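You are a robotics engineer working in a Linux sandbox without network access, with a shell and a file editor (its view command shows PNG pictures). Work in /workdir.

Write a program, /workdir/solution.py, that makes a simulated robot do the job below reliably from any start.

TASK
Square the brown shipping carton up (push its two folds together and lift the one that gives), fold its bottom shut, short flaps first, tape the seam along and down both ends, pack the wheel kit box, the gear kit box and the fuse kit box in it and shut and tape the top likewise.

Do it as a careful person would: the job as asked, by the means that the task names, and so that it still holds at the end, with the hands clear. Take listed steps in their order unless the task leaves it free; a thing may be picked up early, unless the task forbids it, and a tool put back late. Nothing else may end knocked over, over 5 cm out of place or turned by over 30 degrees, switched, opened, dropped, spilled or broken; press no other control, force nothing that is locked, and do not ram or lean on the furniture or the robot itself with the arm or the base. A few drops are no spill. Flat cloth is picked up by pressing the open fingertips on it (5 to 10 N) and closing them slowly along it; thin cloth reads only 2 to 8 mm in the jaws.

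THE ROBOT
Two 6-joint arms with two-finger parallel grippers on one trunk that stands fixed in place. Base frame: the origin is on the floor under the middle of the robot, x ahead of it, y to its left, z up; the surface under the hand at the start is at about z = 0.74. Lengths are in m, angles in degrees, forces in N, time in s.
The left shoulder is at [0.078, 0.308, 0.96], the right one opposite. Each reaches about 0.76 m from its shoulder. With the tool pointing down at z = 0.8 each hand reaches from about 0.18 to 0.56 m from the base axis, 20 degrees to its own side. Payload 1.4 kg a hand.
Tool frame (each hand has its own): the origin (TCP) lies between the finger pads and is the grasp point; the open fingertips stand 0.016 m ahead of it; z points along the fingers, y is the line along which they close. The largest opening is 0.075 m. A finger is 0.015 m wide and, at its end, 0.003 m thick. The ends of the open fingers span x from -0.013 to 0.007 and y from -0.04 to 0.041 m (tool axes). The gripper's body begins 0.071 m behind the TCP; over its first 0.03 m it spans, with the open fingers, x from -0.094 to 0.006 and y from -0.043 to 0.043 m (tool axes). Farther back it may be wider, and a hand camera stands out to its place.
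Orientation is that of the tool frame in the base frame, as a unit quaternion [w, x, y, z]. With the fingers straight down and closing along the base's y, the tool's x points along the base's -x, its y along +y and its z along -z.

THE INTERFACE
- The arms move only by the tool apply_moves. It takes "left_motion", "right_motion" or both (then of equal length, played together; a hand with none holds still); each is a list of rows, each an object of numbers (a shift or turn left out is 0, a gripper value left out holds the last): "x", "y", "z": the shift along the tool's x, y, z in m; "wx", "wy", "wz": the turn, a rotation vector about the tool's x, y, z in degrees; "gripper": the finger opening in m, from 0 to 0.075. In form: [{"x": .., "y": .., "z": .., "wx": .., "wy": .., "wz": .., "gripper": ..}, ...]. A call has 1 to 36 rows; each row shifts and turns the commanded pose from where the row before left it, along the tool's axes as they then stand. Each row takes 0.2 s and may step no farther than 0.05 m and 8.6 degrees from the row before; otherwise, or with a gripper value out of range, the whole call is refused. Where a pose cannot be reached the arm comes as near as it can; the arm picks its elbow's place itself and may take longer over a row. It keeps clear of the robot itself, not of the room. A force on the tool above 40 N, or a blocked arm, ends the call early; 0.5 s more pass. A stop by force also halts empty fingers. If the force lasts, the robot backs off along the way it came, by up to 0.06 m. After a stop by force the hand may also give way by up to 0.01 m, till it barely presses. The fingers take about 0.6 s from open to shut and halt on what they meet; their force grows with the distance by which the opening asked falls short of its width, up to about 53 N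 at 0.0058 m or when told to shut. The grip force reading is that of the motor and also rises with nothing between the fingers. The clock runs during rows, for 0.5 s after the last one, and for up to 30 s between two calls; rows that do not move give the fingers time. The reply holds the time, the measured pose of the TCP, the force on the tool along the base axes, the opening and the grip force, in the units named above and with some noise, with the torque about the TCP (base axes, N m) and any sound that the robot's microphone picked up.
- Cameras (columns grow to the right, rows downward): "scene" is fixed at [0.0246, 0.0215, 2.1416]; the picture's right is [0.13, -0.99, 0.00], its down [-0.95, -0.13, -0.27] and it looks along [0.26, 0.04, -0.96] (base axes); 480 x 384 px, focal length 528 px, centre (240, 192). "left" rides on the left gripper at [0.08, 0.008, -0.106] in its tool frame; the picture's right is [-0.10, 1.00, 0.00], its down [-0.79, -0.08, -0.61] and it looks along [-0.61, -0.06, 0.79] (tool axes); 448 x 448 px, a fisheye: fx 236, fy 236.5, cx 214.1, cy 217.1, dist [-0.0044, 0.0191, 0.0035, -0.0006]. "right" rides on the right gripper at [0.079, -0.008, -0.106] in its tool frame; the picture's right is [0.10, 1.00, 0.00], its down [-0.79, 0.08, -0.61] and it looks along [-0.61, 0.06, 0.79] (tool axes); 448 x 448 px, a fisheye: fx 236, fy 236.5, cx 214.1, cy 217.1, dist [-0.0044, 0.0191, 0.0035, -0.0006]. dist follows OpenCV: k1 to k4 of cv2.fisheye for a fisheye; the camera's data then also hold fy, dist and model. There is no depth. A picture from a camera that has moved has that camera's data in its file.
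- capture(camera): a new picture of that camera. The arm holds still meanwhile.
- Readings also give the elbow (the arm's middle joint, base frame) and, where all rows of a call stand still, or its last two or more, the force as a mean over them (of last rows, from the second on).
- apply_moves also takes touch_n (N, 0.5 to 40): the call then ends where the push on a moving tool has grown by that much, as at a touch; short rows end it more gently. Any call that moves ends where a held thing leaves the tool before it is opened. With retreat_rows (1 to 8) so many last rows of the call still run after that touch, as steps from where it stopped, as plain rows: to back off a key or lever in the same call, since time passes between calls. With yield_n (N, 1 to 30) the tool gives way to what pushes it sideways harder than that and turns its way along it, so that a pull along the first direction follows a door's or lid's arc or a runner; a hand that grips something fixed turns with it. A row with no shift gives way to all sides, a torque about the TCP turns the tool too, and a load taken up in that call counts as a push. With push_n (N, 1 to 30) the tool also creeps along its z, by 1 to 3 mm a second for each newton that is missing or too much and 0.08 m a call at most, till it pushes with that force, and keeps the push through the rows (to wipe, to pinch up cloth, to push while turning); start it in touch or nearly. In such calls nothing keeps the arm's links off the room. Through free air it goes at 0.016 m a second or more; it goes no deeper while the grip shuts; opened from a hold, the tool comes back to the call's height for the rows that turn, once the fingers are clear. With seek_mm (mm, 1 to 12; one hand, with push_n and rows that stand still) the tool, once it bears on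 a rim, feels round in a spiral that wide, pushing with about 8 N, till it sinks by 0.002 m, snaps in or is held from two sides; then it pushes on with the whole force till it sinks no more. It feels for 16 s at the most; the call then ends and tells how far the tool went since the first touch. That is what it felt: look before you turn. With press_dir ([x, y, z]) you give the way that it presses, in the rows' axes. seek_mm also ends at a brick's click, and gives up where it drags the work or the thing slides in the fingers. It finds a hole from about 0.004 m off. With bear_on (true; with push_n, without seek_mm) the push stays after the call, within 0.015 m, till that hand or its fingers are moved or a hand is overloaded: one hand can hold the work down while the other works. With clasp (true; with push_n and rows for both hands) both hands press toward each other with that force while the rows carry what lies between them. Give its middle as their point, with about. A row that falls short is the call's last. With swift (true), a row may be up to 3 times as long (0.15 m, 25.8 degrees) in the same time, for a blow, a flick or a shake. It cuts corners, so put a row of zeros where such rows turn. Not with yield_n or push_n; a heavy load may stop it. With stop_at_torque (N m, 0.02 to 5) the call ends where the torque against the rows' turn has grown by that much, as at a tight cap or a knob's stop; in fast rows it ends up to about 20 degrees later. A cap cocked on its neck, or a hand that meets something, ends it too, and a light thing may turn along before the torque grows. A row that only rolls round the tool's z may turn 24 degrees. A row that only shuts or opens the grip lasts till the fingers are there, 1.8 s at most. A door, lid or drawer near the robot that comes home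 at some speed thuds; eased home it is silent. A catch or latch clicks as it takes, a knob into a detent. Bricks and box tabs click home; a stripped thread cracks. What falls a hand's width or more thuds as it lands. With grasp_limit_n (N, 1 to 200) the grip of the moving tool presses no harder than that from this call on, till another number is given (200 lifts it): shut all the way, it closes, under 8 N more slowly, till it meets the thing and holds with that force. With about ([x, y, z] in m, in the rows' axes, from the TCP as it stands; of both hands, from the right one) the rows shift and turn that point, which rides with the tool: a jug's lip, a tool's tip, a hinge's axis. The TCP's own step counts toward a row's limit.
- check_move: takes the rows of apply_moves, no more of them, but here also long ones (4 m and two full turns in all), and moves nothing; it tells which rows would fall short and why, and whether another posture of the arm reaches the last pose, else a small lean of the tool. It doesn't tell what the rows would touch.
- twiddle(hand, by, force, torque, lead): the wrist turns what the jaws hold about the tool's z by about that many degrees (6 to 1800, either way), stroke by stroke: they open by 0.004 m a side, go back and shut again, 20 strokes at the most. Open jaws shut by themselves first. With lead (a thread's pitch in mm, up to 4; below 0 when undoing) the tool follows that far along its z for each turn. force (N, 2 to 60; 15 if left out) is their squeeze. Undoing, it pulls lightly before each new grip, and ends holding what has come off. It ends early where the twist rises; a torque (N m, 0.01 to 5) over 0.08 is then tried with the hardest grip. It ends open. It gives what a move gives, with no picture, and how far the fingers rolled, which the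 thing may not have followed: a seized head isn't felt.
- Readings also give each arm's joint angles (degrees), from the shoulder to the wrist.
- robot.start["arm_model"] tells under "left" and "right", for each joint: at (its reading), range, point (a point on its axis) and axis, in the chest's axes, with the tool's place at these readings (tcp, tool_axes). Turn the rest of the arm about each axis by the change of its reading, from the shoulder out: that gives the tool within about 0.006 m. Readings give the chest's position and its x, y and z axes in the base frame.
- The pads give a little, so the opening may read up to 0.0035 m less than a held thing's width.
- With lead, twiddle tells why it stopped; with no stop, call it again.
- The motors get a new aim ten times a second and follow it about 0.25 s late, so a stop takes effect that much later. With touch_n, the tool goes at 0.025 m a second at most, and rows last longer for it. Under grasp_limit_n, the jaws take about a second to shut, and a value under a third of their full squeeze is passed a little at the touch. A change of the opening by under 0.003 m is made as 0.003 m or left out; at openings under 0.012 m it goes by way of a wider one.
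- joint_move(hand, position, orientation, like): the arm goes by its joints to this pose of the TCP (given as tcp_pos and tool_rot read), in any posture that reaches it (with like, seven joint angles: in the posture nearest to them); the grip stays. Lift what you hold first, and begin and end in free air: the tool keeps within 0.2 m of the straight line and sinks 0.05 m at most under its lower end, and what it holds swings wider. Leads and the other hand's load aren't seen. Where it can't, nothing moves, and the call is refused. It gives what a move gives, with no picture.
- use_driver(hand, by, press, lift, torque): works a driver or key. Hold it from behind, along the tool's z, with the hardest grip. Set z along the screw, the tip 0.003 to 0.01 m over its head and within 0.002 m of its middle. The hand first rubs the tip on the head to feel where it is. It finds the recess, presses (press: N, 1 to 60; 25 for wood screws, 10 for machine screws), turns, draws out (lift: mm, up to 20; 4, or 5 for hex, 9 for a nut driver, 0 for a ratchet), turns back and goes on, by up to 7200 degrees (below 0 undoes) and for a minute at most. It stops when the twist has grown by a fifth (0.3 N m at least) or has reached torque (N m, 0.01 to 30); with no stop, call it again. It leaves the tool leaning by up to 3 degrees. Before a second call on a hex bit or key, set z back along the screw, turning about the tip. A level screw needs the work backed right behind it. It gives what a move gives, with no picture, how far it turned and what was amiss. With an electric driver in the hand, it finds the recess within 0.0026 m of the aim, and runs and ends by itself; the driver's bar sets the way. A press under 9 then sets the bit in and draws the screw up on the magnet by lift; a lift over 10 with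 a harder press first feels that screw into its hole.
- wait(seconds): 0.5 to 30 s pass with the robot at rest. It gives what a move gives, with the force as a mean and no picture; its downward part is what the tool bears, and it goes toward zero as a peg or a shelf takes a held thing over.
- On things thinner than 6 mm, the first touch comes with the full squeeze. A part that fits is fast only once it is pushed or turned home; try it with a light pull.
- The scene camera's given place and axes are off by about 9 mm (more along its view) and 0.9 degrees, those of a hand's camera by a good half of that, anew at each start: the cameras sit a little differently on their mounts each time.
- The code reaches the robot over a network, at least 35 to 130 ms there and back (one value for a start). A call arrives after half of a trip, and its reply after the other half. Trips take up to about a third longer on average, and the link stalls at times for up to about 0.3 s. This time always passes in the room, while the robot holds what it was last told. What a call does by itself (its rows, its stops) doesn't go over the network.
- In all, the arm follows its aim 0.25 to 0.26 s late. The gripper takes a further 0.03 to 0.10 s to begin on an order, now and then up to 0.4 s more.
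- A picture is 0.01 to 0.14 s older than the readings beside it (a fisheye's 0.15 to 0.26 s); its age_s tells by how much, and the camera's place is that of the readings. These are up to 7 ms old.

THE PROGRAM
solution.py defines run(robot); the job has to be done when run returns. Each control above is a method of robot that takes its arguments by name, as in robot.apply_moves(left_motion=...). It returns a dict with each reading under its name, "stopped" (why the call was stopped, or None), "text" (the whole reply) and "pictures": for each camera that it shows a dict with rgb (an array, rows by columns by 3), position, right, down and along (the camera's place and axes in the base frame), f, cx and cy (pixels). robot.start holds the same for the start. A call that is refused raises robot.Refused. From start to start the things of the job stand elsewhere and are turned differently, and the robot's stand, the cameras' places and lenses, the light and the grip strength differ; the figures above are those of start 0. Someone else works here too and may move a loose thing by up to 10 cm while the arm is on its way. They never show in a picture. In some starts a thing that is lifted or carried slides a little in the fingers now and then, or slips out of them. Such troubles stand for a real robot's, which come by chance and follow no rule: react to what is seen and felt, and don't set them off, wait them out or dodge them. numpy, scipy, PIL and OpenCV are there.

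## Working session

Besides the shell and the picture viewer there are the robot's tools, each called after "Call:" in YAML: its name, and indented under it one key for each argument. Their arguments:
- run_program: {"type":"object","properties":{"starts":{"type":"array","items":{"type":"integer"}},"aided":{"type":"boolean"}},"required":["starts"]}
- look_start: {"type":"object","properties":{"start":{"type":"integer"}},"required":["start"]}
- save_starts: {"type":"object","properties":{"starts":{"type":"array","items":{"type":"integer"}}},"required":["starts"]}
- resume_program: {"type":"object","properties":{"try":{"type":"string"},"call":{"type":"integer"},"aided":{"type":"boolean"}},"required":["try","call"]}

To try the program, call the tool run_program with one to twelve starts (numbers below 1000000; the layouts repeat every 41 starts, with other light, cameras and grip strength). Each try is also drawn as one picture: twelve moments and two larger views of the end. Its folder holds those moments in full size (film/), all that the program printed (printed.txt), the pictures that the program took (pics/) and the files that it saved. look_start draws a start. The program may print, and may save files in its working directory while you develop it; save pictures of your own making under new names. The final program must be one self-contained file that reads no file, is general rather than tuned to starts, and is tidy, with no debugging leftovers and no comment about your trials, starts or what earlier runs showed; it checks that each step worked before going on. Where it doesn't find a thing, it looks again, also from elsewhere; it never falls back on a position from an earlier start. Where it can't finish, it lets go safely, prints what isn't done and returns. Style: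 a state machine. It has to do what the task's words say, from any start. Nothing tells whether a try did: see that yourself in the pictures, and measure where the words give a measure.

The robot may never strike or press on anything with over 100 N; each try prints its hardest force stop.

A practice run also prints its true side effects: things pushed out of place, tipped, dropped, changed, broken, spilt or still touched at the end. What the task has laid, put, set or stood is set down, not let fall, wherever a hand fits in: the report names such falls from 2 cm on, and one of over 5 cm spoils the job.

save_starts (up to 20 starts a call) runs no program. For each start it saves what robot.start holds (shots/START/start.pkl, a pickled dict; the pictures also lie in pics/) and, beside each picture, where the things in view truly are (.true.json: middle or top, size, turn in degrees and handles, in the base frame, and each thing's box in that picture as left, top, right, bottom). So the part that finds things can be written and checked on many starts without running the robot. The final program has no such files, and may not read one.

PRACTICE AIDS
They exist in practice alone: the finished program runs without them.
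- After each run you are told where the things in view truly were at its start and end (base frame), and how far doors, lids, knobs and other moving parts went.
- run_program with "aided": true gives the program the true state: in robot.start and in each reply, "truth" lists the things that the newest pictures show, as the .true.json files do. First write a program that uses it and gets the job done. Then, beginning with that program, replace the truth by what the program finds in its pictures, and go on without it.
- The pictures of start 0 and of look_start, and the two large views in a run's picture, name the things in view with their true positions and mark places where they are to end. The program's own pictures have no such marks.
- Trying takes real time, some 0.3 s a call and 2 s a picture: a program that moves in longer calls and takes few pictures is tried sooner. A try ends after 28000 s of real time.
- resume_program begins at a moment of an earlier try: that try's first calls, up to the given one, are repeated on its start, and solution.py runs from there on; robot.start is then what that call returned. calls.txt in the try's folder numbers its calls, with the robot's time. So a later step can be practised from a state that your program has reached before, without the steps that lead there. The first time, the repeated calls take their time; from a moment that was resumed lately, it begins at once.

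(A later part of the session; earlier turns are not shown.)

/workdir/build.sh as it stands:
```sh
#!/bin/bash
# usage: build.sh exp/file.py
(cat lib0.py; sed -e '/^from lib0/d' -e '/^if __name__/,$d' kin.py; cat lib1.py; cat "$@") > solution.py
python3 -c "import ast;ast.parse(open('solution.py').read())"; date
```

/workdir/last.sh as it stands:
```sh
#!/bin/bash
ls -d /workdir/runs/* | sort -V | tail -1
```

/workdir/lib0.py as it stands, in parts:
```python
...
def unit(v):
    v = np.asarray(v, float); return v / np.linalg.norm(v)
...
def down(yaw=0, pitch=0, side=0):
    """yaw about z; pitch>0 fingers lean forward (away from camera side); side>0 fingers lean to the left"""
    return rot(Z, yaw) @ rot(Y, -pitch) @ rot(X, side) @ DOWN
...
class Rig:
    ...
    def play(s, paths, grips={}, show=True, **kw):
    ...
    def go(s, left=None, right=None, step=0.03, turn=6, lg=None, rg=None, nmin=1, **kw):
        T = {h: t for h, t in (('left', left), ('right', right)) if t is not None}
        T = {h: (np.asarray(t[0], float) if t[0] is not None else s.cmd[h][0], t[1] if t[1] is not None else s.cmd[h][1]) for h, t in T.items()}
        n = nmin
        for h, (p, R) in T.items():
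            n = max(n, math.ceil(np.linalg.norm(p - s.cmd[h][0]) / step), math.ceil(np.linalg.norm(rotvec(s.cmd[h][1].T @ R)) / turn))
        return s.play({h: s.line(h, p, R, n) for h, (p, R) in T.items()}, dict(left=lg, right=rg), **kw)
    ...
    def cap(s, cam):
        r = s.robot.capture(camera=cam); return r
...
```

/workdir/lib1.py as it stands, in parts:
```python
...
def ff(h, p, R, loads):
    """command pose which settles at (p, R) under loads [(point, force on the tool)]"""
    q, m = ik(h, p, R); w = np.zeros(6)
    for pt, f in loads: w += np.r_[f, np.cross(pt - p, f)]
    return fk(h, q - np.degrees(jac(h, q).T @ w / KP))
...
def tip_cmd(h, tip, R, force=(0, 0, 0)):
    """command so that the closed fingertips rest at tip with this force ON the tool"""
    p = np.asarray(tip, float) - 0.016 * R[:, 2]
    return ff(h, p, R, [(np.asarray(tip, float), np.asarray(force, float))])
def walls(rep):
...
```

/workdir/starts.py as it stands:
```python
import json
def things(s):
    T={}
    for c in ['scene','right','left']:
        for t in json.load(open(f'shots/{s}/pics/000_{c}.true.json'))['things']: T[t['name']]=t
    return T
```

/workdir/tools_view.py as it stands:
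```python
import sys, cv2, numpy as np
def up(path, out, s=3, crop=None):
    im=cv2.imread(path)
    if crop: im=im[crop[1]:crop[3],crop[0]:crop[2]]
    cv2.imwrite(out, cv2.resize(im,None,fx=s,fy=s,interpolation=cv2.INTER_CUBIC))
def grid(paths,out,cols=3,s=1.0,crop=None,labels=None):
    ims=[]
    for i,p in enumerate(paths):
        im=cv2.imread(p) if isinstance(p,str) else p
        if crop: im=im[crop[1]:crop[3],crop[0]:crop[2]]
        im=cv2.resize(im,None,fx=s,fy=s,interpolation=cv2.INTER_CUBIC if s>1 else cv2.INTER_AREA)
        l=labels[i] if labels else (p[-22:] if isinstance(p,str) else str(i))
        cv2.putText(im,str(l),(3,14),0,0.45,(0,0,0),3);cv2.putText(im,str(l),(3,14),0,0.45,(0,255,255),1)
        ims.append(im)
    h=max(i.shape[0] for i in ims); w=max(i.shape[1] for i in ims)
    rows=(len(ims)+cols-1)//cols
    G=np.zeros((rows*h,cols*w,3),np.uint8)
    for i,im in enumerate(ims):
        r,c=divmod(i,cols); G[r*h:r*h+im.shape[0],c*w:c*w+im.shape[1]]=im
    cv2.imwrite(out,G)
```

```bash
cd /workdir && cut -c1-200 $(./last.sh)/log.txt
```

```text
t29.5 l p[0.4130 0.0022 0.7518] e[0.6 -7.2 22.8] er[-1.7 0.6 -0.8] F[-0.6 1.2 7.0] T[0.04, 0.03, -0.04] g0.0000/38 q[25, 55, 92, 14, 50, 31] 
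t29.5 r p[0.4267 -0.3495 0.8422] e[3.6 -35.0 8.4] er[-5.2 -0.5 0.6] F[4.3 -8.6 4.4] T[0.01, 0.02, 0.06] g0.0000/37 q[-5, 36, 88, 55, 93, -6] 
t32.8 l p[0.4129 0.0047 0.7497] e[0.5 -6.3 24.2] er[-2.8 0.5 -1.4] F[-1.1 1.9 8.2] T[0.02, 0.0, -0.08] g0.0000/38 q[22, 56, 96, 5, 42, 32] 
t32.8 r p[0.4261 -0.2273 0.8816] e[1.7 -11.4 10.3] er[-2.1 -0.7 0.6] F[-1.0 -1.8 3.2] T[-0.06, 0.04, 0.03] g0.0000/37 q[10, 34, 82, 63, 90, 10] 
       Bb=0.0 Bt=0.0 Bw=85.8 C [0.423, -0.119, 0.743] y-88.0 t1 Fb=0.2 Lb=0.0 Lt=0.0 Lw=94.2 Rb=-0.0 Rw=94.2
       Bb=0.0 Bt=0.0 Bw=84.8 C [0.423, -0.119, 0.743] y-87.0 t1 Fb=0.2 Lb=0.0 Lt=0.0 Lw=95.2 Rb=-0.0 Rw=95.2
t49.6 l p[0.4122 0.0040 0.7493] e[-0.1 -6.9 23.3] er[-4.2 0.4 -1.4] F[-2.3 2.5 5.5] T[-0.1, -0.02, -0.02] g0.0000/37 q[22, 56, 96, 4, 41, 32] 
t49.6 r p[0.4260 -0.2313 0.8778] e[1.7 -2.3 7.0] er[-1.2 -0.5 -0.4] F[3.3 -0.3 2.5] T[-0.02, 0.06, -0.06] g0.0000/38 q[9, 34, 83, 62, 90, 10] 
t52.8 l p[0.4121 0.0017 0.7513] e[-0.5 -6.6 20.8] er[-5.9 2.2 -0.2] F[-2.6 3.7 6.3] T[-0.17, -0.04, 0.01] g0.0000/38 q[24, 55, 91, 15, 49, 32] 
t52.8 r p[0.4279 -0.3539 0.8119] e[5.6 -8.8 16.1] er[-1.9 -1.6 -0.4] F[-1.1 -2.8 6.2] T[0.25, 0.09, -0.04] g0.0000/38 q[-8, 39, 91, 49, 90, -7] 
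       Bb=0.0 Bt=0.0 Bw=136.9 C [0.423, -0.119, 0.742] y-88.0 t0 Fb=0.2 Lb=0.0 Lt=0.0 Lw=43.1 Rb=-0.0 Rw=43.1
t54.0 l p[0.4122 0.0017 0.7514] e[-0.3 -7.0 21.3] er[-4.9 2.2 -0.3] F[0.6 2.0 5.2] T[-0.18, -0.04, 0.01] g0.0000/38 q[24, 55, 91, 15, 49, 32] 
t54.0 r p[0.4271 -0.3540 0.8117] e[4.6 -15.9 4.8] er[-1.8 -1.4 -0.4] F[-2.3 -4.6 3.0] T[0.23, -0.01, 0.07] g0.0000/38 q[-8, 39, 91, 49, 90, -7] 
t57.1 l p[0.4129 0.0047 0.7497] e[0.5 -6.3 24.2] er[-2.5 0.6 -1.5] F[-0.6 2.9 8.8] T[0.06, -0.02, -0.04] g0.0000/37 q[22, 56, 96, 5, 42, 32] 
t57.1 r p[0.4233 -0.2252 0.8684] e[-1.1 -9.3 -2.9] er[-1.3 0.3 0.3] F[-4.0 -3.7 -0.6] T[0.03, -0.06, 0.0] g0.0000/38 q[10, 36, 84, 62, 90, 10] 
       Bb=0.0 Bt=0.0 Bw=84.3 C [0.424, -0.119, 0.748] y-88.0 t2 Fb=0.2 Lb=0.0 Lt=0.0 Lw=95.7 Rb=-0.0 Rw=95.7
t58.0 l p[0.4129 0.0049 0.7495] e[0.5 -6.1 24.1] er[-2.8 0.7 -1.4] F[-0.7 1.8 7.0] T[0.02, 0.01, -0.01] g0.0000/37 q[22, 56, 96, 5, 41, 32] 
t58.0 r p[0.4225 -0.2234 0.8688] e[-1.9 -10.8 -2.5] er[-1.3 0.5 -0.1] F[-3.9 -3.2 -2.0] T[0.04, -0.05, 0.05] g0.0000/37 q[10, 36, 84, 62, 90, 10] 
t61.0 l p[0.4125 0.0050 0.7489] e[0.0 -6.3 24.6] er[-2.8 0.3 -1.5] F[-0.1 2.4 6.5] T[0.04, -0.01, -0.05] g0.0000/38 q[22, 57, 97, 1, 39, 33] 
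t61.0 r p[0.4240 -0.1877 0.8722] e[-0.6 -10.7 5.9] er[-1.2 -0.7 0.4] F[-8.2 -4.8 0.2] T[0.03, -0.02, 0.07] g0.0000/38 q[15, 36, 81, 62, 90, 15] 
       Bb=0.0 Bt=0.0 Bw=70.2 C [0.425, -0.118, 0.755] y-87.0 t5 Fb=0.2 Lb=0.0 Lt=0.0 Lw=109.8 Rb=-0.0 Rt=-0.0 Rw=109.8
t62.0 l p[0.4128 0.0053 0.7489] e[0.3 -6.0 24.7] er[-2.9 0.4 -1.3] F[-2.4 1.4 7.4] T[0.05, 0.0, 0.01] g0.0000/37 q[22, 57, 97, 0, 39, 33] 
t62.0 r p[0.4234 -0.1856 0.8709] e[-1.2 -11.7 5.5] er[-1.1 -0.5 0.2] F[-7.9 -3.9 0.1] T[0.03, -0.02, 0.08] g0.0000/37 q[16, 36, 81, 62, 90, 15] 
t65.0 l p[0.4125 0.0052 0.7478] e[-0.2 -6.2 24.7] er[-3.8 0.8 -1.9] F[-1.4 3.7 6.5] T[-0.19, -0.03, 0.02] g0.0000/38 q[21, 58, 98, -4, 35, 34] 
t65.0 r p[0.4202 -0.1621 0.8572] e[-4.4 -21.4 5.9] er[-2.8 0.7 0.1] F[-8.9 -7.2 0.4] T[0.03, -0.02, 0.02] g0.0000/38 q[19, 40, 79, 62, 91, 19] 
       Bb=0.0 Bt=0.0 Bw=54.7 C [0.423, -0.118, 0.745] y-89.0 t1 Fb=0.2 Lb=0.0 Lt=1.0 Lw=125.3 Rb=-0.0 Rw=125.3
t66.1 l p[0.4123 0.0049 0.7478] e[-0.3 -6.4 24.1] er[-5.4 0.7 -1.8] F[-3.4 2.6 6.1] T[-0.12, -0.04, -0.07] g0.0000/38 q[21, 58, 98, -4, 35, 34] 
t66.1 r p[0.4211 -0.1648 0.8575] e[-3.5 -6.4 -2.5] er[-2.4 0.8 -0.2] F[1.0 0.0 -0.6] T[-0.1, 0.03, -0.06] g0.0000/37 q[19, 40, 79, 62, 90, 19] 
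t69.2 l p[0.4122 0.0018 0.7514] e[-0.4 -6.5 20.9] er[-6.2 2.4 -0.0] F[-2.2 4.0 5.6] T[-0.15, -0.05, 0.03] g0.0000/38 q[24, 55, 92, 15, 49, 32] 
t69.2 r p[0.4228 -0.3460 0.8058] e[0.5 -0.9 10.0] er[-0.7 -0.5 -1.0] F[0.1 1.2 2.3] T[-0.03, 0.07, -0.06] g0.0000/38 q[-7, 39, 92, 49, 89, -6] 
       Bb=0.0 Bt=0.0 Bw=117.7 C [0.423, -0.12, 0.742] y-88.0 t0 Fb=0.2 Lb=0.0 Lt=1.0 Lw=62.3 Rb=-0.0 Rw=62.3
       Bb=0.0 Bt=0.0 Bw=117.7 C [0.423, -0.12, 0.742] y-88.0 t0 Fb=0.2 Lb=0.0 Lt=1.0 Lw=62.3 Rb=-0.0 Rw=62.3
```

```bash
cd /workdir
ls runs/00[5-9]*/pics/*.png runs/01[0-2]*/pics/*.png | grep -v 000_ | tr '\n' ' '; ls v; python3 -c "
from tools_view import *
import glob
p=sorted(glob.glob('runs/012*/pics/*left.png'))[1:]
grid(p,'v/a.png',4,1.6,(100,20,340,300))"
```

```text
runs/005_start4/pics/004_right.png runs/005_start4/pics/007_right.png runs/005_start4/pics/009_right.png runs/005_start4/pics/010_scene.png runs/006_start4/pics/005_right.png runs/006_start4/pics/010_right.png runs/006_start4/pics/013_right.png runs/006_start4/pics/015_right.png runs/006_start4/pics/018_left.png runs/006_start4/pics/020_left.png runs/006_start4/pics/022_left.png runs/006_start4/pics/023_scene.png runs/007_start4/pics/025_left.png runs/007_start4/pics/028_left.png runs/007_start4/pics/030_left.png runs/007_start4/pics/035_left.png runs/007_start4/pics/037_left.png runs/007_start4/pics/038_scene.png runs/008_start4/pics/006_right.png runs/008_start4/pics/013_right.png runs/008_start4/pics/017_right.png runs/008_start4/pics/020_left.png runs/008_start4/pics/023_left.png runs/008_start4/pics/025_left.png runs/008_start4/pics/027_left.png runs/008_start4/pics/030_left.png runs/008_start4/pics/032_left.png runs/008_start4/pics/033_scene.png runs/009_start4/pics/024_left.png runs/009_start4/pics/026_left.png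 runs/009_start4/pics/028_left.png runs/009_start4/pics/029_scene.png runs/009_start4/pics/031_left.png runs/009_start4/pics/032_scene.png runs/011_start4/pics/014_right.png runs/011_start4/pics/018_left.png runs/011_start4/pics/020_left.png runs/011_start4/pics/023_left.png runs/011_start4/pics/025_left.png runs/011_start4/pics/027_left.png runs/012_start4/pics/015_right.png runs/012_start4/pics/020_left.png runs/012_start4/pics/022_left.png runs/012_start4/pics/025_left.png runs/012_start4/pics/027_left.png runs/012_start4/pics/029_left.png runs/012_start4/pics/031_left.png runs/012_start4/pics/034_left.png runs/012_start4/pics/036_left.png runs/012_start4/pics/037_scene.png a.png
b.png
c.png
```

View /workdir/v/a.png

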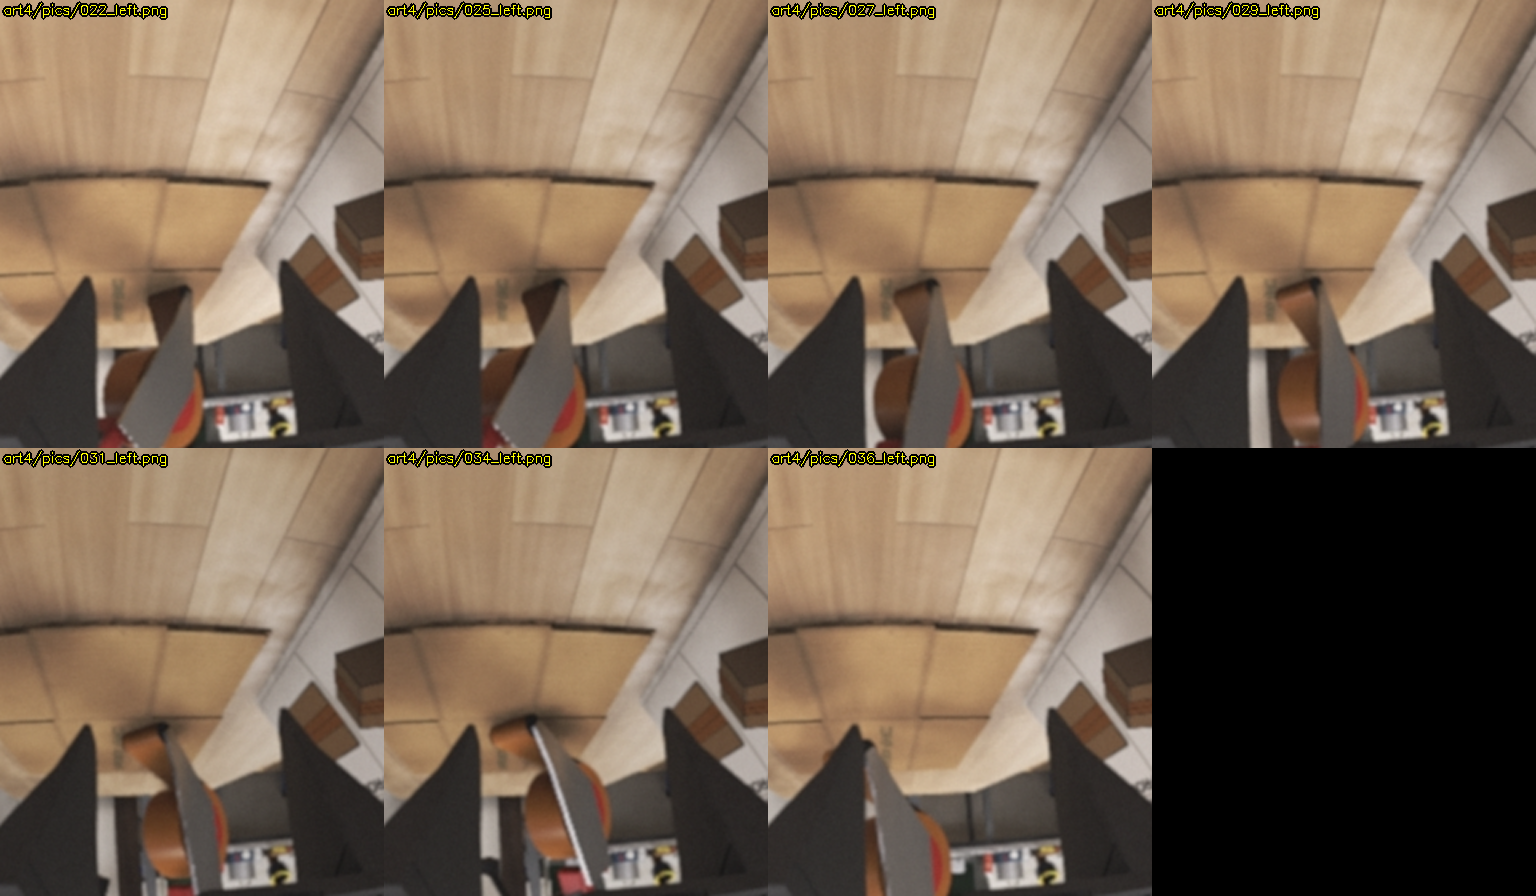

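```bash
cd /workdir && python3 -c "
from tools_view import *
p=['runs/005_start4/pics/004_right.png','runs/005_start4/pics/007_right.png','runs/005_start4/pics/009_right.png','runs/007_start4/pics/028_left.png','runs/007_start4/pics/030_left.png','runs/007_start4/pics/037_left.png']
grid(p,'v/a.png',3,1.6,(60,0,390,330))"
```

```text
(no output)
```

View /workdir/v/a.png

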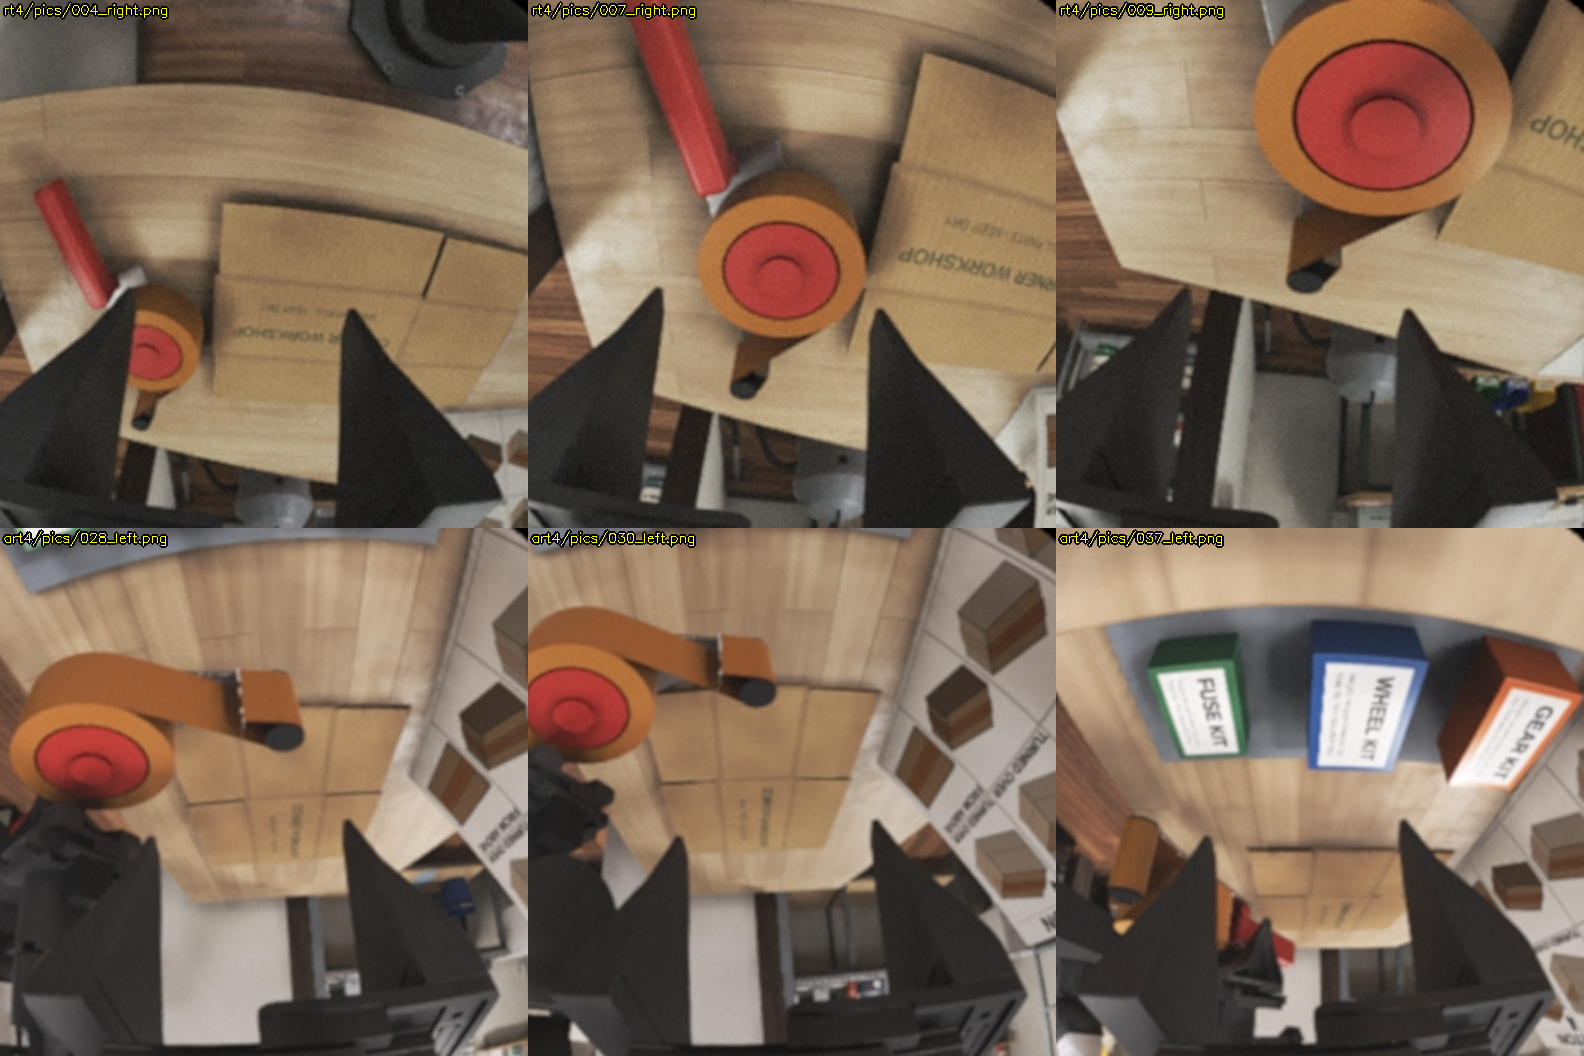

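```bash
cd /workdir && python3 -c "
from camlib import *
from starts import *
import glob
# rectify the leaflet from the best available pictures
best=[]
for s in range(41):
    T=things(s)
    if 'carton leaflet' in T: print(s,T['carton leaflet'])
" | head -5; python3 -c "
from tools_view import *
up('shots/32/pics/000_scene.png','v/a.png',6,(190,0,390,130))"
```

```text
(no output)
```

View /workdir/v/a.png

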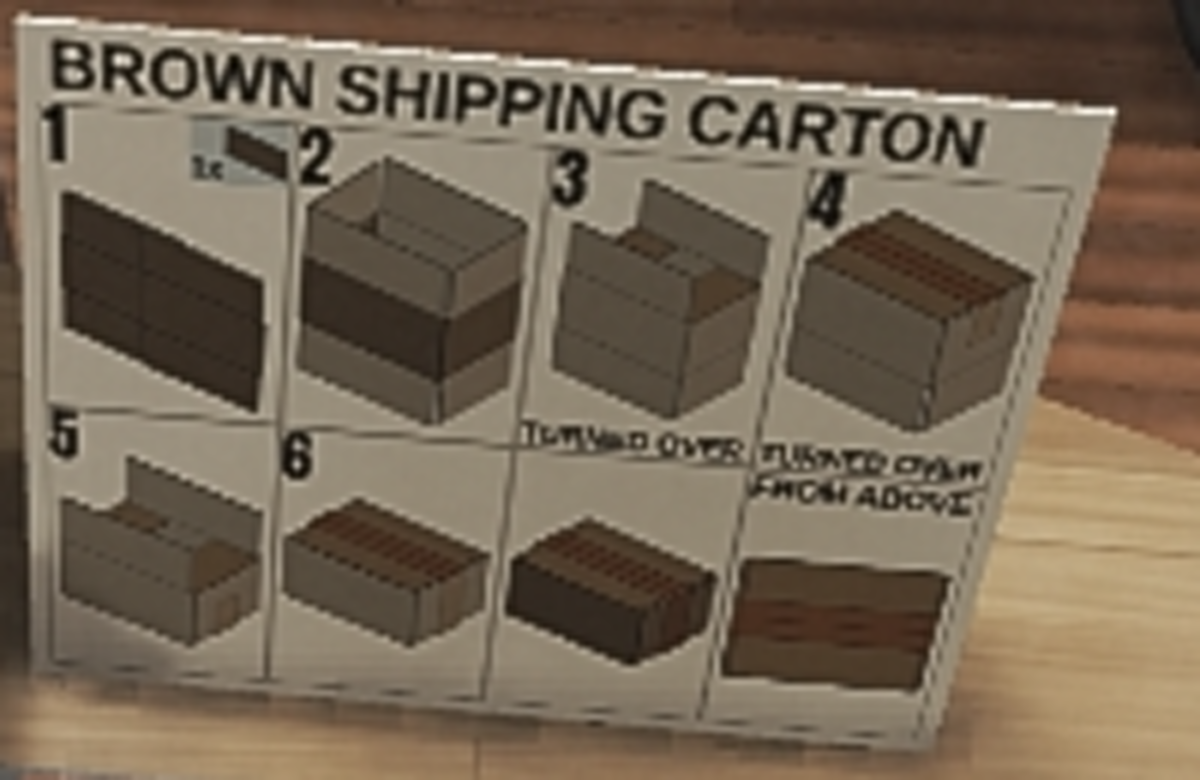

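```bash
cd /workdir
cat > exp/e13.py <<'EOF'
def run(robot):
    g = Rig(robot)
    C = np.array([0.425, -0.16, 0.74])
    L = C + 0.155 * Y; Rf = C - 0.215 * Y; H = Rf + 0.15 * Y
    def arc(a):
        F = np.interp(a, [9, 20, 40, 90], [28, 10, 5, 3]); t = math.radians(a)
        return tip_cmd('left', L, down(0, 0, -35 - a / 9), 6 * Z + F * Y), tip_cmd('right', Rf + 0.15 * (1 - math.cos(t)) * Y + (0.15 * math.sin(t) - 0.004) * Z, down(0, 0, 5 + a / 6), -1 * Z - F * Y)
    g.cmd['left'], g.cmd['right'] = arc(45)
    def rt(a):
        t = math.radians(a); r = np.interp(a, [45, 100, 150], [0.145, 0.125, 0.125]); e = -math.cos(t) * Y + math.sin(t) * Z; n = -math.sin(t) * Y - math.cos(t) * Z
        return tip_cmd('right', H + r * e + 0.005 * n, down(0, 0, np.interp(a, [45, 100, 150], [12, 25, 15])), 2 * n)
    def lf(a):
        return tip_cmd('left', L, down(0, 0, -35 - a / 5), 5 * Z + 2 * Y)
    A = np.linspace(45, 110, 16)[1:]
    g.play({'left': [lf(a) for a in A], 'right': [rt(a) for a in A]})
    walls(g.cap('scene'))
    g.go(left=tip_cmd('left', L + 0.05 * Y + 0.06 * Z, down(0, 0, -55)))
    g.go(left=(L + 0.15 * Y + 0.22 * Z - 0.05 * X, down(0, 0, -20)))
    g.play({'right': [rt(a) for a in np.linspace(110, 148, 10)[1:]]})
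    walls(g.cap('scene'))
    g.go(right=tip_cmd('right', H - 0.02 * Y + 0.2 * Z, down(0, 0, 15)), step=0.012)
    walls(g.cap('scene'))
    robot.wait(seconds=3)
    walls(g.cap('scene'))
    for yaw in (90, 0, -70):
        g.go(right=([0.36, -0.2, 1.02], down(yaw, 0, 0)), left=([0.36, 0.0, 0.98], down(-90, 60)), rg=0.075, lg=0.075)
        g.cap('left')
    g.cap('scene')
EOF
./build.sh exp/e13.py
```

```text
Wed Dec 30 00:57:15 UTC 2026
```

Call:
resume_program:
  try: "015_start32"
  call: 22
  aided: true

```text
start 32: the program ran to its end; ended at 57 s after 17 calls; force stops 0; side effects: none; picture: runs/017_start32/film.png
truly, at the start (base frame, m): brown shipping carton middle [0.425, -0.16, 0.742], turned -90.0 degrees; wheel kit box middle [0.425, 0.185, 0.765], turned -90.0 degrees; brown shipping carton inside top [0.38, -0.16, 0.818], turned -90.0 degrees; gear kit box middle [0.517, 0.185, 0.768], turned -90.0 degrees; fuse kit box middle [0.337, 0.185, 0.762], turned -90.0 degrees; oak board middle [0.35, 0.44, 0.865], turned -90.0 degrees; battery lead middle [0.444, 0.623, 0.854], turned -90.0 degrees; brown shipping carton back wall middle [0.425, -0.31, 0.751], turned to 178.0 degrees (shut 90.0, open 0.0); battery lead middle [0.48, 0.623, 0.854], turned -90.0 degrees; brown shipping carton back bottom flap middle [0.336, -0.31, 0.751], turned to 0.0 degrees (shut 90.0, open 0.0); sanding block middle [0.51, 0.4, 0.865], turned -90.0 degrees; brown shipping carton back top flap middle [0.514, -0.31, 0.751], turned to 0.0 degrees (shut 90.0, open 0.0); brown shipping carton front bottom flap middle [0.336, -0.16, 0.742], turned to 0.0 degrees (shut 90.0, open 0.0); brown shipping carton left wall middle [0.425, -0.125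, 0.748], turned to 2.0 degrees (shut 90.0, open 0.0); brown shipping carton left bottom flap middle [0.34, -0.125, 0.748], turned to 0.0 degrees (shut 90.0, open 0.0); brown shipping carton front top flap middle [0.514, -0.16, 0.742], turned to 0.0 degrees (shut 90.0, open 0.0)
truly, at the end (base frame, m): brown shipping carton middle [0.398, 0.029, 0.746], turned -91.0 degrees; wheel kit box middle [0.425, 0.187, 0.765], turned -91.0 degrees; brown shipping carton inside top [0.354, 0.026, 0.823], turned -91.0 degrees; gear kit box middle [0.517, 0.187, 0.768], turned -91.0 degrees; fuse kit box middle [0.337, 0.185, 0.762], turned -90.0 degrees; brown shipping carton back wall middle [0.397, -0.08, 0.853], turned to 134.1 degrees (shut 90.0, open 0.0); brown shipping carton back bottom flap middle [0.308, -0.079, 0.853], turned to 0.2 degrees (shut 90.0, open 0.0); brown shipping carton left wall middle [0.399, 0.086, 0.806], turned to 45.9 degrees (shut 90.0, open 0.0); brown shipping carton left bottom flap middle [0.314, 0.087, 0.806], turned to 0.1 degrees (shut 90.0, open 0.0); brown shipping carton back top flap middle [0.486, -0.081, 0.853], turned to 0.2 degrees (shut 90.0, open 0.0); brown shipping carton left top flap middle [0.484, 0.085, 0.806], turned to 0.1 degrees (shut 90.0, open 0.0); brown shipping carton right bottom flap middle [0.312, -0.135, 0.794], turned to -0.1 degrees (shut 90.0, open 0.0); brown shipping carton front bottom flap middle [0.31, 0.03, 0.747], turned to 0.8 degrees (shut 90.0, open 0.0); brown shipping carton front top flap middle [0.487, 0.028, 0.747], turned to 0.3 degrees (shut 90.0, open 0.0); order board middle [0.425, 0.185, 0.744], turned -90.0 degrees; carton leaflet middle [0.71, 0.03, 0.873], turned -90.0 degrees
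truly, parts that move: brown shipping carton back wall turns from 90 (shut) to 0 (open) degrees: 178 at the start, 70.6 to 178 on the way, 134.1 at the end; brown shipping carton back bottom flap turns from 90 (shut) to 0 (open) degrees: 0 at the start, 0 to 0.2 on the way, 0.2 at the end; brown shipping carton back top flap turns from 90 (shut) to 0 (open) degrees: 0 at the start, 0 to 0.2 on the way, 0.2 at the end; brown shipping carton front bottom flap turns from 90 (shut) to 0 (open) degrees: 0 at the start, 0 to 0.8 on the way, 0.8 at the end; brown shipping carton left wall turns from 90 (shut) to 0 (open) degrees: 2 at the start, 2 to 109.4 on the way, 45.9 at the end; brown shipping carton left bottom flap turns from 90 (shut) to 0 (open) degrees: 0 at the start, 0 to 0.1 on the way, 0.1 at the end; brown shipping carton front top flap turns from 90 (shut) to 0 (open) degrees: 0 at the start, 0 to 0.3 on the way, 0.3 at the end; brown shipping carton right wall turns from 90 (shut) to 0 (open) degrees: 8.7 at the start, 8.7 to 109.4 on the way, 45.9 at the end
```

```bash
cd /workdir && cut -c1-260 $(./last.sh)/log.txt; python3 -c "
from tools_view import *
import glob,subprocess
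d=subprocess.check_output('./last.sh').decode().strip()
p=sorted(glob.glob(d+'/pics/*left.png'))[-3:]+sorted(glob.glob(d+'/pics/*scene.png'))[-3:]
grid(p,'v/a.png',3,1.1)"
```

```text
t31.9 l p[0.4131 0.0049 0.7490] e[-1.8 -7.3 21.9] er[-2.5 0.8 -1.7] F[-0.8 1.7 6.8] T[0.03, 0.01, -0.06] g0.0000/38 q[21, 58, 97, 0, 38, 34] 
t31.9 r p[0.4290 -0.1952 0.8761] e[5.0 -9.1 2.2] er[-1.2 -0.9 0.2] F[3.8 -2.2 2.2] T[-0.08, 0.04, 0.04] g0.0000/38 q[6, 34, 87, 56, 67, 6] 
       Bb=0.0 Bt=0.0 Bw=70.6 C [0.427, -0.119, 0.751] y-88.0 t4 Fb=0.0 Lb=0.0 Lt=0.0 Lw=109.4 Rb=-0.0 Rt=-0.0 Rw=109.4
t33.5 l p[0.4300 0.0568 0.7988] e[5.0 -1.3 -10.4] er[1.1 -0.5 1.0] F[4.0 -0.9 -2.2] T[0.05, -0.07, 0.0] g0.0000/38 q[15, 47, 100, 12, 39, 26] 
t35.5 l p[0.3804 0.1414 0.9505] e[5.4 -3.6 -9.5] er[-2.0 0.1 0.7] F[-0.4 0.5 -2.4] T[-0.04, -0.03, 0.05] g0.0000/37 q[15, 22, 88, 64, 69, 17] 
   >> ['heard: thud']
t37.9 r p[0.4250 -0.1277 0.8314] e[1.6 -4.7 9.5] er[0.4 -0.6 -0.0] F[-3.4 -2.8 1.2] T[0.1, 0.0, -0.01] g0.0000/38 q[17, 40, 87, 48, 75, 18] 
       Bb=0.2 Bt=0.2 Bw=102.9 C [0.398, 0.029, 0.746] y-91.0 t2 Fb=0.8 Lb=0.1 Lt=0.1 Lw=77.1 Rb=-0.1 Rw=77.1
t41.8 r p[0.4243 -0.2475 0.9423] e[-0.7 1.6 -13.2] er[-0.2 1.8 -0.3] F[0.1 1.1 -3.2] T[-0.01, -0.06, -0.04] g0.0000/38 q[1, 33, 72, 76, 75, 2] 
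       Bb=0.2 Bt=0.2 Bw=134.1 C [0.398, 0.029, 0.746] y-91.0 t2 Fb=0.8 Lb=0.1 Lt=0.1 Lw=45.9 Rb=-0.1 Rw=45.9
       Bb=0.2 Bt=0.2 Bw=134.1 C [0.398, 0.029, 0.746] y-91.0 t2 Fb=0.8 Lb=0.1 Lt=0.1 Lw=45.9 Rb=-0.1 Rw=45.9
t49.7 l p[0.3641 0.0041 0.9791] e[4.1 4.1 -0.9] er[1.2 1.3 2.2] F[3.4 -1.0 2.3] T[0.12, 0.1, 0.12] g0.0749/0 q[30, 8, 110, 21, 44, -38] 
t49.7 r p[0.3640 -0.1979 1.0157] e[4.0 2.1 -4.3] er[0.7 0.4 -2.3] F[5.4 1.4 2.9] T[0.1, -0.07, 0.0] g0.0742/0 q[25, 16, 79, 86, 89, -63] 
t53.4 l p[0.3640 0.0024 0.9801] e[4.0 2.4 0.1] er[0.7 0.1 1.2] F[2.7 0.1 2.4] T[0.13, 0.1, 0.06] g0.0749/0 q[30, 8, 110, 20, 43, -40] 
t53.4 r p[0.3579 -0.1992 1.0196] e[-2.1 0.8 -0.4] er[0.5 -0.5 2.4] F[-5.3 -1.0 -4.0] T[0.04, -0.07, 0.04] g0.0742/0 q[17, 19, 73, 87, 90, 14] 
t56.5 l p[0.3638 0.0022 0.9799] e[3.8 2.2 -0.1] er[0.7 0.2 1.1] F[3.3 -0.4 1.7] T[0.12, 0.07, 0.1] g0.0749/0 q[30, 8, 110, 20, 43, -40] 
t56.5 r p[0.3603 -0.1977 1.0171] e[0.3 2.3 -2.9] er[0.1 1.1 2.5] F[5.8 1.9 3.8] T[-0.01, 0.06, 0.04] g0.0742/0 q[11, 13, 82, 86, 90, 78] 
```

View /workdir/v/a.png

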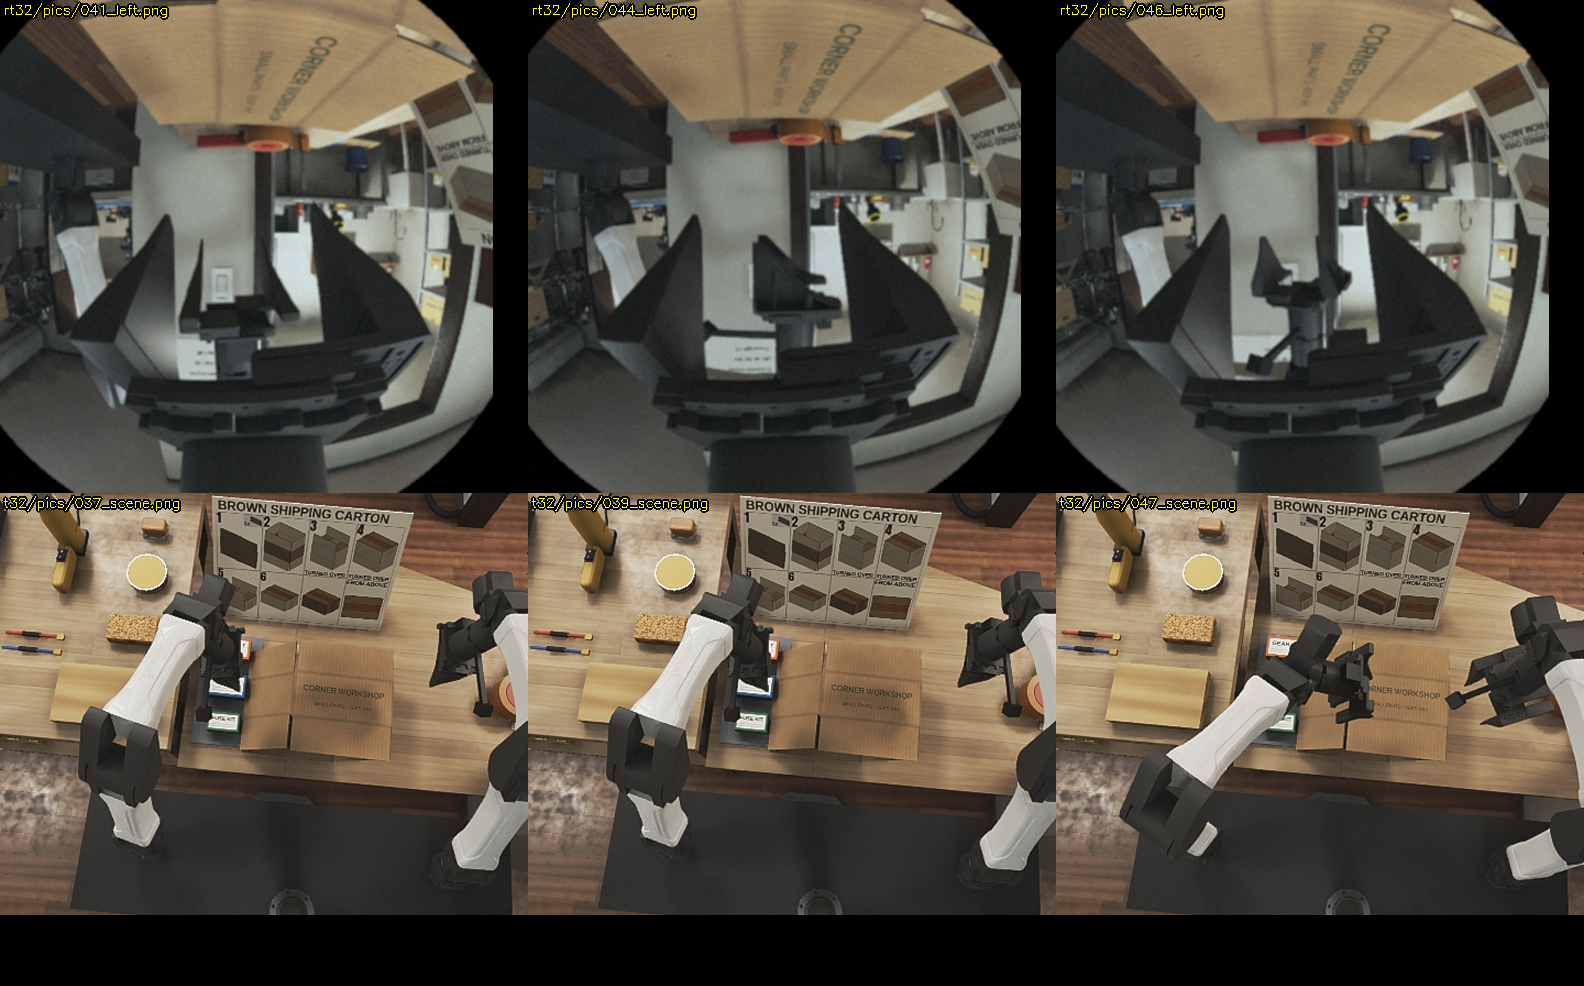

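```bash
cd /workdir && cat >> lib1.py <<'EOF'
def pt_cmd(h, pt, R, local, force=(0, 0, 0)):
    """command so that the tool point `local` rests at pt with this force ON the tool"""
    pt = np.asarray(pt, float)
    return ff(h, pt - R @ np.asarray(local, float), R, [(pt, np.asarray(force, float))])
EOF
cat > exp/e14.py <<'EOF'
def run(robot):
    g = Rig(robot)
    C = np.array([0.425, -0.16, 0.74]); w = 0.075
    L = C + 0.11 * Y; Rf = C - 0.26 * Y
    RL = down(0, 0, -35); RR = down(0, 0, 13); lo = (0, -w / 2, 0.016); hi = (0, w / 2, 0.016)
    g.go(left=tip_cmd('left', L + 0.055 * Y + 0.06 * Z, RL), right=pt_cmd('right', Rf - 0.015 * Y + 0.06 * Z, RR, lo), lg=0, rg=w)
    g.go(left=tip_cmd('left', L + 0.045 * Y, RL, 6 * Z), right=pt_cmd('right', Rf - 0.015 * Y, RR, lo, 6 * Z), step=0.01)
    L = L + 0.045 * Y; Rf = Rf + 0.045 * Y; H = Rf + 0.15 * Y
    g.go(left=tip_cmd('left', L, RL, 6 * Z + 4 * Y), right=pt_cmd('right', Rf, RR, lo, 3 * Z - 8 * Y), step=0.01)
    walls(g.cap('scene'))
    def both(a):
        t = math.radians(a); F = np.interp(a, [2, 8, 20, 40, 90], [26, 26, 10, 4, 2])
        corner = H + 0.15 * (-math.cos(t) * Y + math.sin(t) * Z) + 0.007 * Z
        lam = np.interp(a, [2, 30, 90, 155], [13, 13, 35, 15]); R = down(0, 0, lam)
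        l = tip_cmd('left', L, down(0, 0, -35 - max(a - 30, 0) / 4), 5 * Z + F * Y)
        if a <= 60: return l, pt_cmd('right', corner, R, (0, -w / 2, 0.004), -F * Y - np.interp(a, [2, 4, 8, 20], [-3, 2, 2, 0]) * Z)
        k = math.radians(lam); s = w * math.sin(t - k) / math.sin(t)
        fork = pt_cmd('right', corner + s * Y, R, hi, 2 * unit(-Y * np.interp(a, [90, 120], [1, 0]) + Z))
        if a >= 90: return l, fork
        b = pt_cmd('right', corner, R, (0, -w / 2, 0.004), -F * Y); m = (a - 60) / 30
        return l, (b[0] * (1 - m) + fork[0] * m, fork[1])
    g.go(*both(2), step=0.008)
    walls(g.cap('scene'))
    for A in (np.linspace(3, 12, 10), np.linspace(14, 60, 18), np.linspace(64, 112, 13)):
        P = [both(a) for a in A]
        g.play({'left': [p[0] for p in P], 'right': [p[1] for p in P]})
        walls(g.cap('scene'))
    g.go(left=tip_cmd('left', L + 0.05 * Y + 0.06 * Z, down(0, 0, -55)))
    g.go(left=(L + 0.2 * Y + 0.22 * Z - 0.05 * X, down(0, 0, -20)))
    walls(g.cap('scene'))
    g.play({'right': [both(a)[1] for a in np.linspace(115, 153, 12)]})
    walls(g.cap('scene'))
    g.play({'right': [both(a)[1] for a in np.linspace(150, 90, 16)]})
    walls(g.cap('scene'))
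    g.go(right=(g.cmd['right'][0] + 0.06 * Z - 0.07 * Y, None), step=0.012)
    robot.wait(seconds=2)
    walls(g.cap('scene'))
EOF
./build.sh exp/e14.py
```

```text
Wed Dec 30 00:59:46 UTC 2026
```

Call:
run_program:
  starts: [32]
  aided: true

```text
start 32: the program ran to its end; ended at 39 s after 22 calls; force stops 0; side effects: order wheels on the floor; picture: runs/018_start32/film.png
truly, at the start (base frame, m): brown shipping carton middle [0.425, -0.16, 0.742], turned -90.0 degrees; wheel kit box middle [0.425, 0.185, 0.765], turned -90.0 degrees; brown shipping carton inside top [0.38, -0.16, 0.818], turned -90.0 degrees; gear kit box middle [0.517, 0.185, 0.768], turned -90.0 degrees; fuse kit box middle [0.337, 0.185, 0.762], turned -90.0 degrees; oak board middle [0.35, 0.44, 0.865], turned -90.0 degrees; battery lead middle [0.444, 0.623, 0.854], turned -90.0 degrees; brown shipping carton back wall middle [0.425, -0.31, 0.751], turned to 178.0 degrees (shut 90.0, open 0.0); battery lead middle [0.48, 0.623, 0.854], turned -90.0 degrees; brown shipping carton back bottom flap middle [0.336, -0.31, 0.751], turned to 0.0 degrees (shut 90.0, open 0.0); sanding block middle [0.51, 0.4, 0.865], turned -90.0 degrees; brown shipping carton back top flap middle [0.514, -0.31, 0.751], turned to 0.0 degrees (shut 90.0, open 0.0); brown shipping carton front bottom flap middle [0.336, -0.16, 0.742], turned to 0.0 degrees (shut 90.0, open 0.0); brown shipping carton left wall middle [0.425, -0.125, 0.748], turned to 2.0 degrees (shut 90.0, open 0.0); brown shipping carton left bottom flap middle [0.34, -0.125, 0.748], turned to 0.0 degrees (shut 90.0, open 0.0); brown shipping carton front top flap middle [0.514, -0.16, 0.742], turned to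 0.0 degrees (shut 90.0, open 0.0)
truly, at the end (base frame, m): brown shipping carton middle [0.405, 0.105, 0.749], turned -85.0 degrees; wheel kit box middle [0.344, 0.308, 0.045], turned 88.0 degrees; brown shipping carton inside top [0.36, 0.097, 0.826], turned -85.0 degrees; gear kit box middle [0.723, 0.807, 0.22], turned -171.0 degrees; fuse kit box middle [0.334, 0.266, 0.762], turned -78.0 degrees; brown shipping carton left wall middle [0.401, 0.14, 0.758], turned to 2.0 degrees (shut 90.0, open 0.0); brown shipping carton left bottom flap middle [0.317, 0.132, 0.757], turned to 0.3 degrees (shut 90.0, open 0.0); order board middle [0.425, 0.186, 0.744], turned -90.0 degrees; brown shipping carton left top flap middle [0.486, 0.148, 0.758], turned to -0.3 degrees (shut 90.0, open 0.0); brown shipping carton front bottom flap middle [0.316, 0.097, 0.749], turned to 0.1 degrees (shut 90.0, open 0.0); brown shipping carton front top flap middle [0.493, 0.114, 0.75], turned to 0.6 degrees (shut 90.0, open 0.0); oak board middle [0.35, 0.44, 0.865], turned -90.0 degrees; sanding block middle [0.51, 0.4, 0.865], turned -90.0 degrees; brown shipping carton right wall middle [0.422, -0.079, 0.743], turned to 2.0 degrees (shut 90.0, open 0.0); brown shipping carton right bottom flap middle [0.338, -0.087, 0.743], turned to 0.3 degrees (shut 90.0, open 0.0); brown shipping carton back wall middle [0.419, -0.044, 0.751], turned to 178.0 degrees (shut 90.0, open 0.0)
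truly, parts that move: brown shipping carton back wall turns from 90 (shut) to 0 (open) degrees: 178 at the start, 177.9 to 178 on the way, 178 at the end; brown shipping carton back bottom flap turns from 90 (shut) to 0 (open) degrees: 0 at the start, -1 to 0 on the way, -1 at the end; brown shipping carton back top flap turns from 90 (shut) to 0 (open) degrees: 0 at the start, -0.6 to 0.2 on the way, -0.6 at the end; brown shipping carton front bottom flap turns from 90 (shut) to 0 (open) degrees: 0 at the start, 0 to 0.3 on the way, 0.1 at the end; brown shipping carton left wall turns from 90 (shut) to 0 (open) degrees: 2 at the start, 2 to 2 on the way, 2 at the end; brown shipping carton left bottom flap turns from 90 (shut) to 0 (open) degrees: 0 at the start, 0 to 0.3 on the way, 0.3 at the end; brown shipping carton front top flap turns from 90 (shut) to 0 (open) degrees: 0 at the start, 0 to 0.8 on the way, 0.6 at the end; brown shipping carton left top flap turns from 90 (shut) to 0 (open) degrees: 0 at the start, -0.3 to 0 on the way, -0.3 at the end
```

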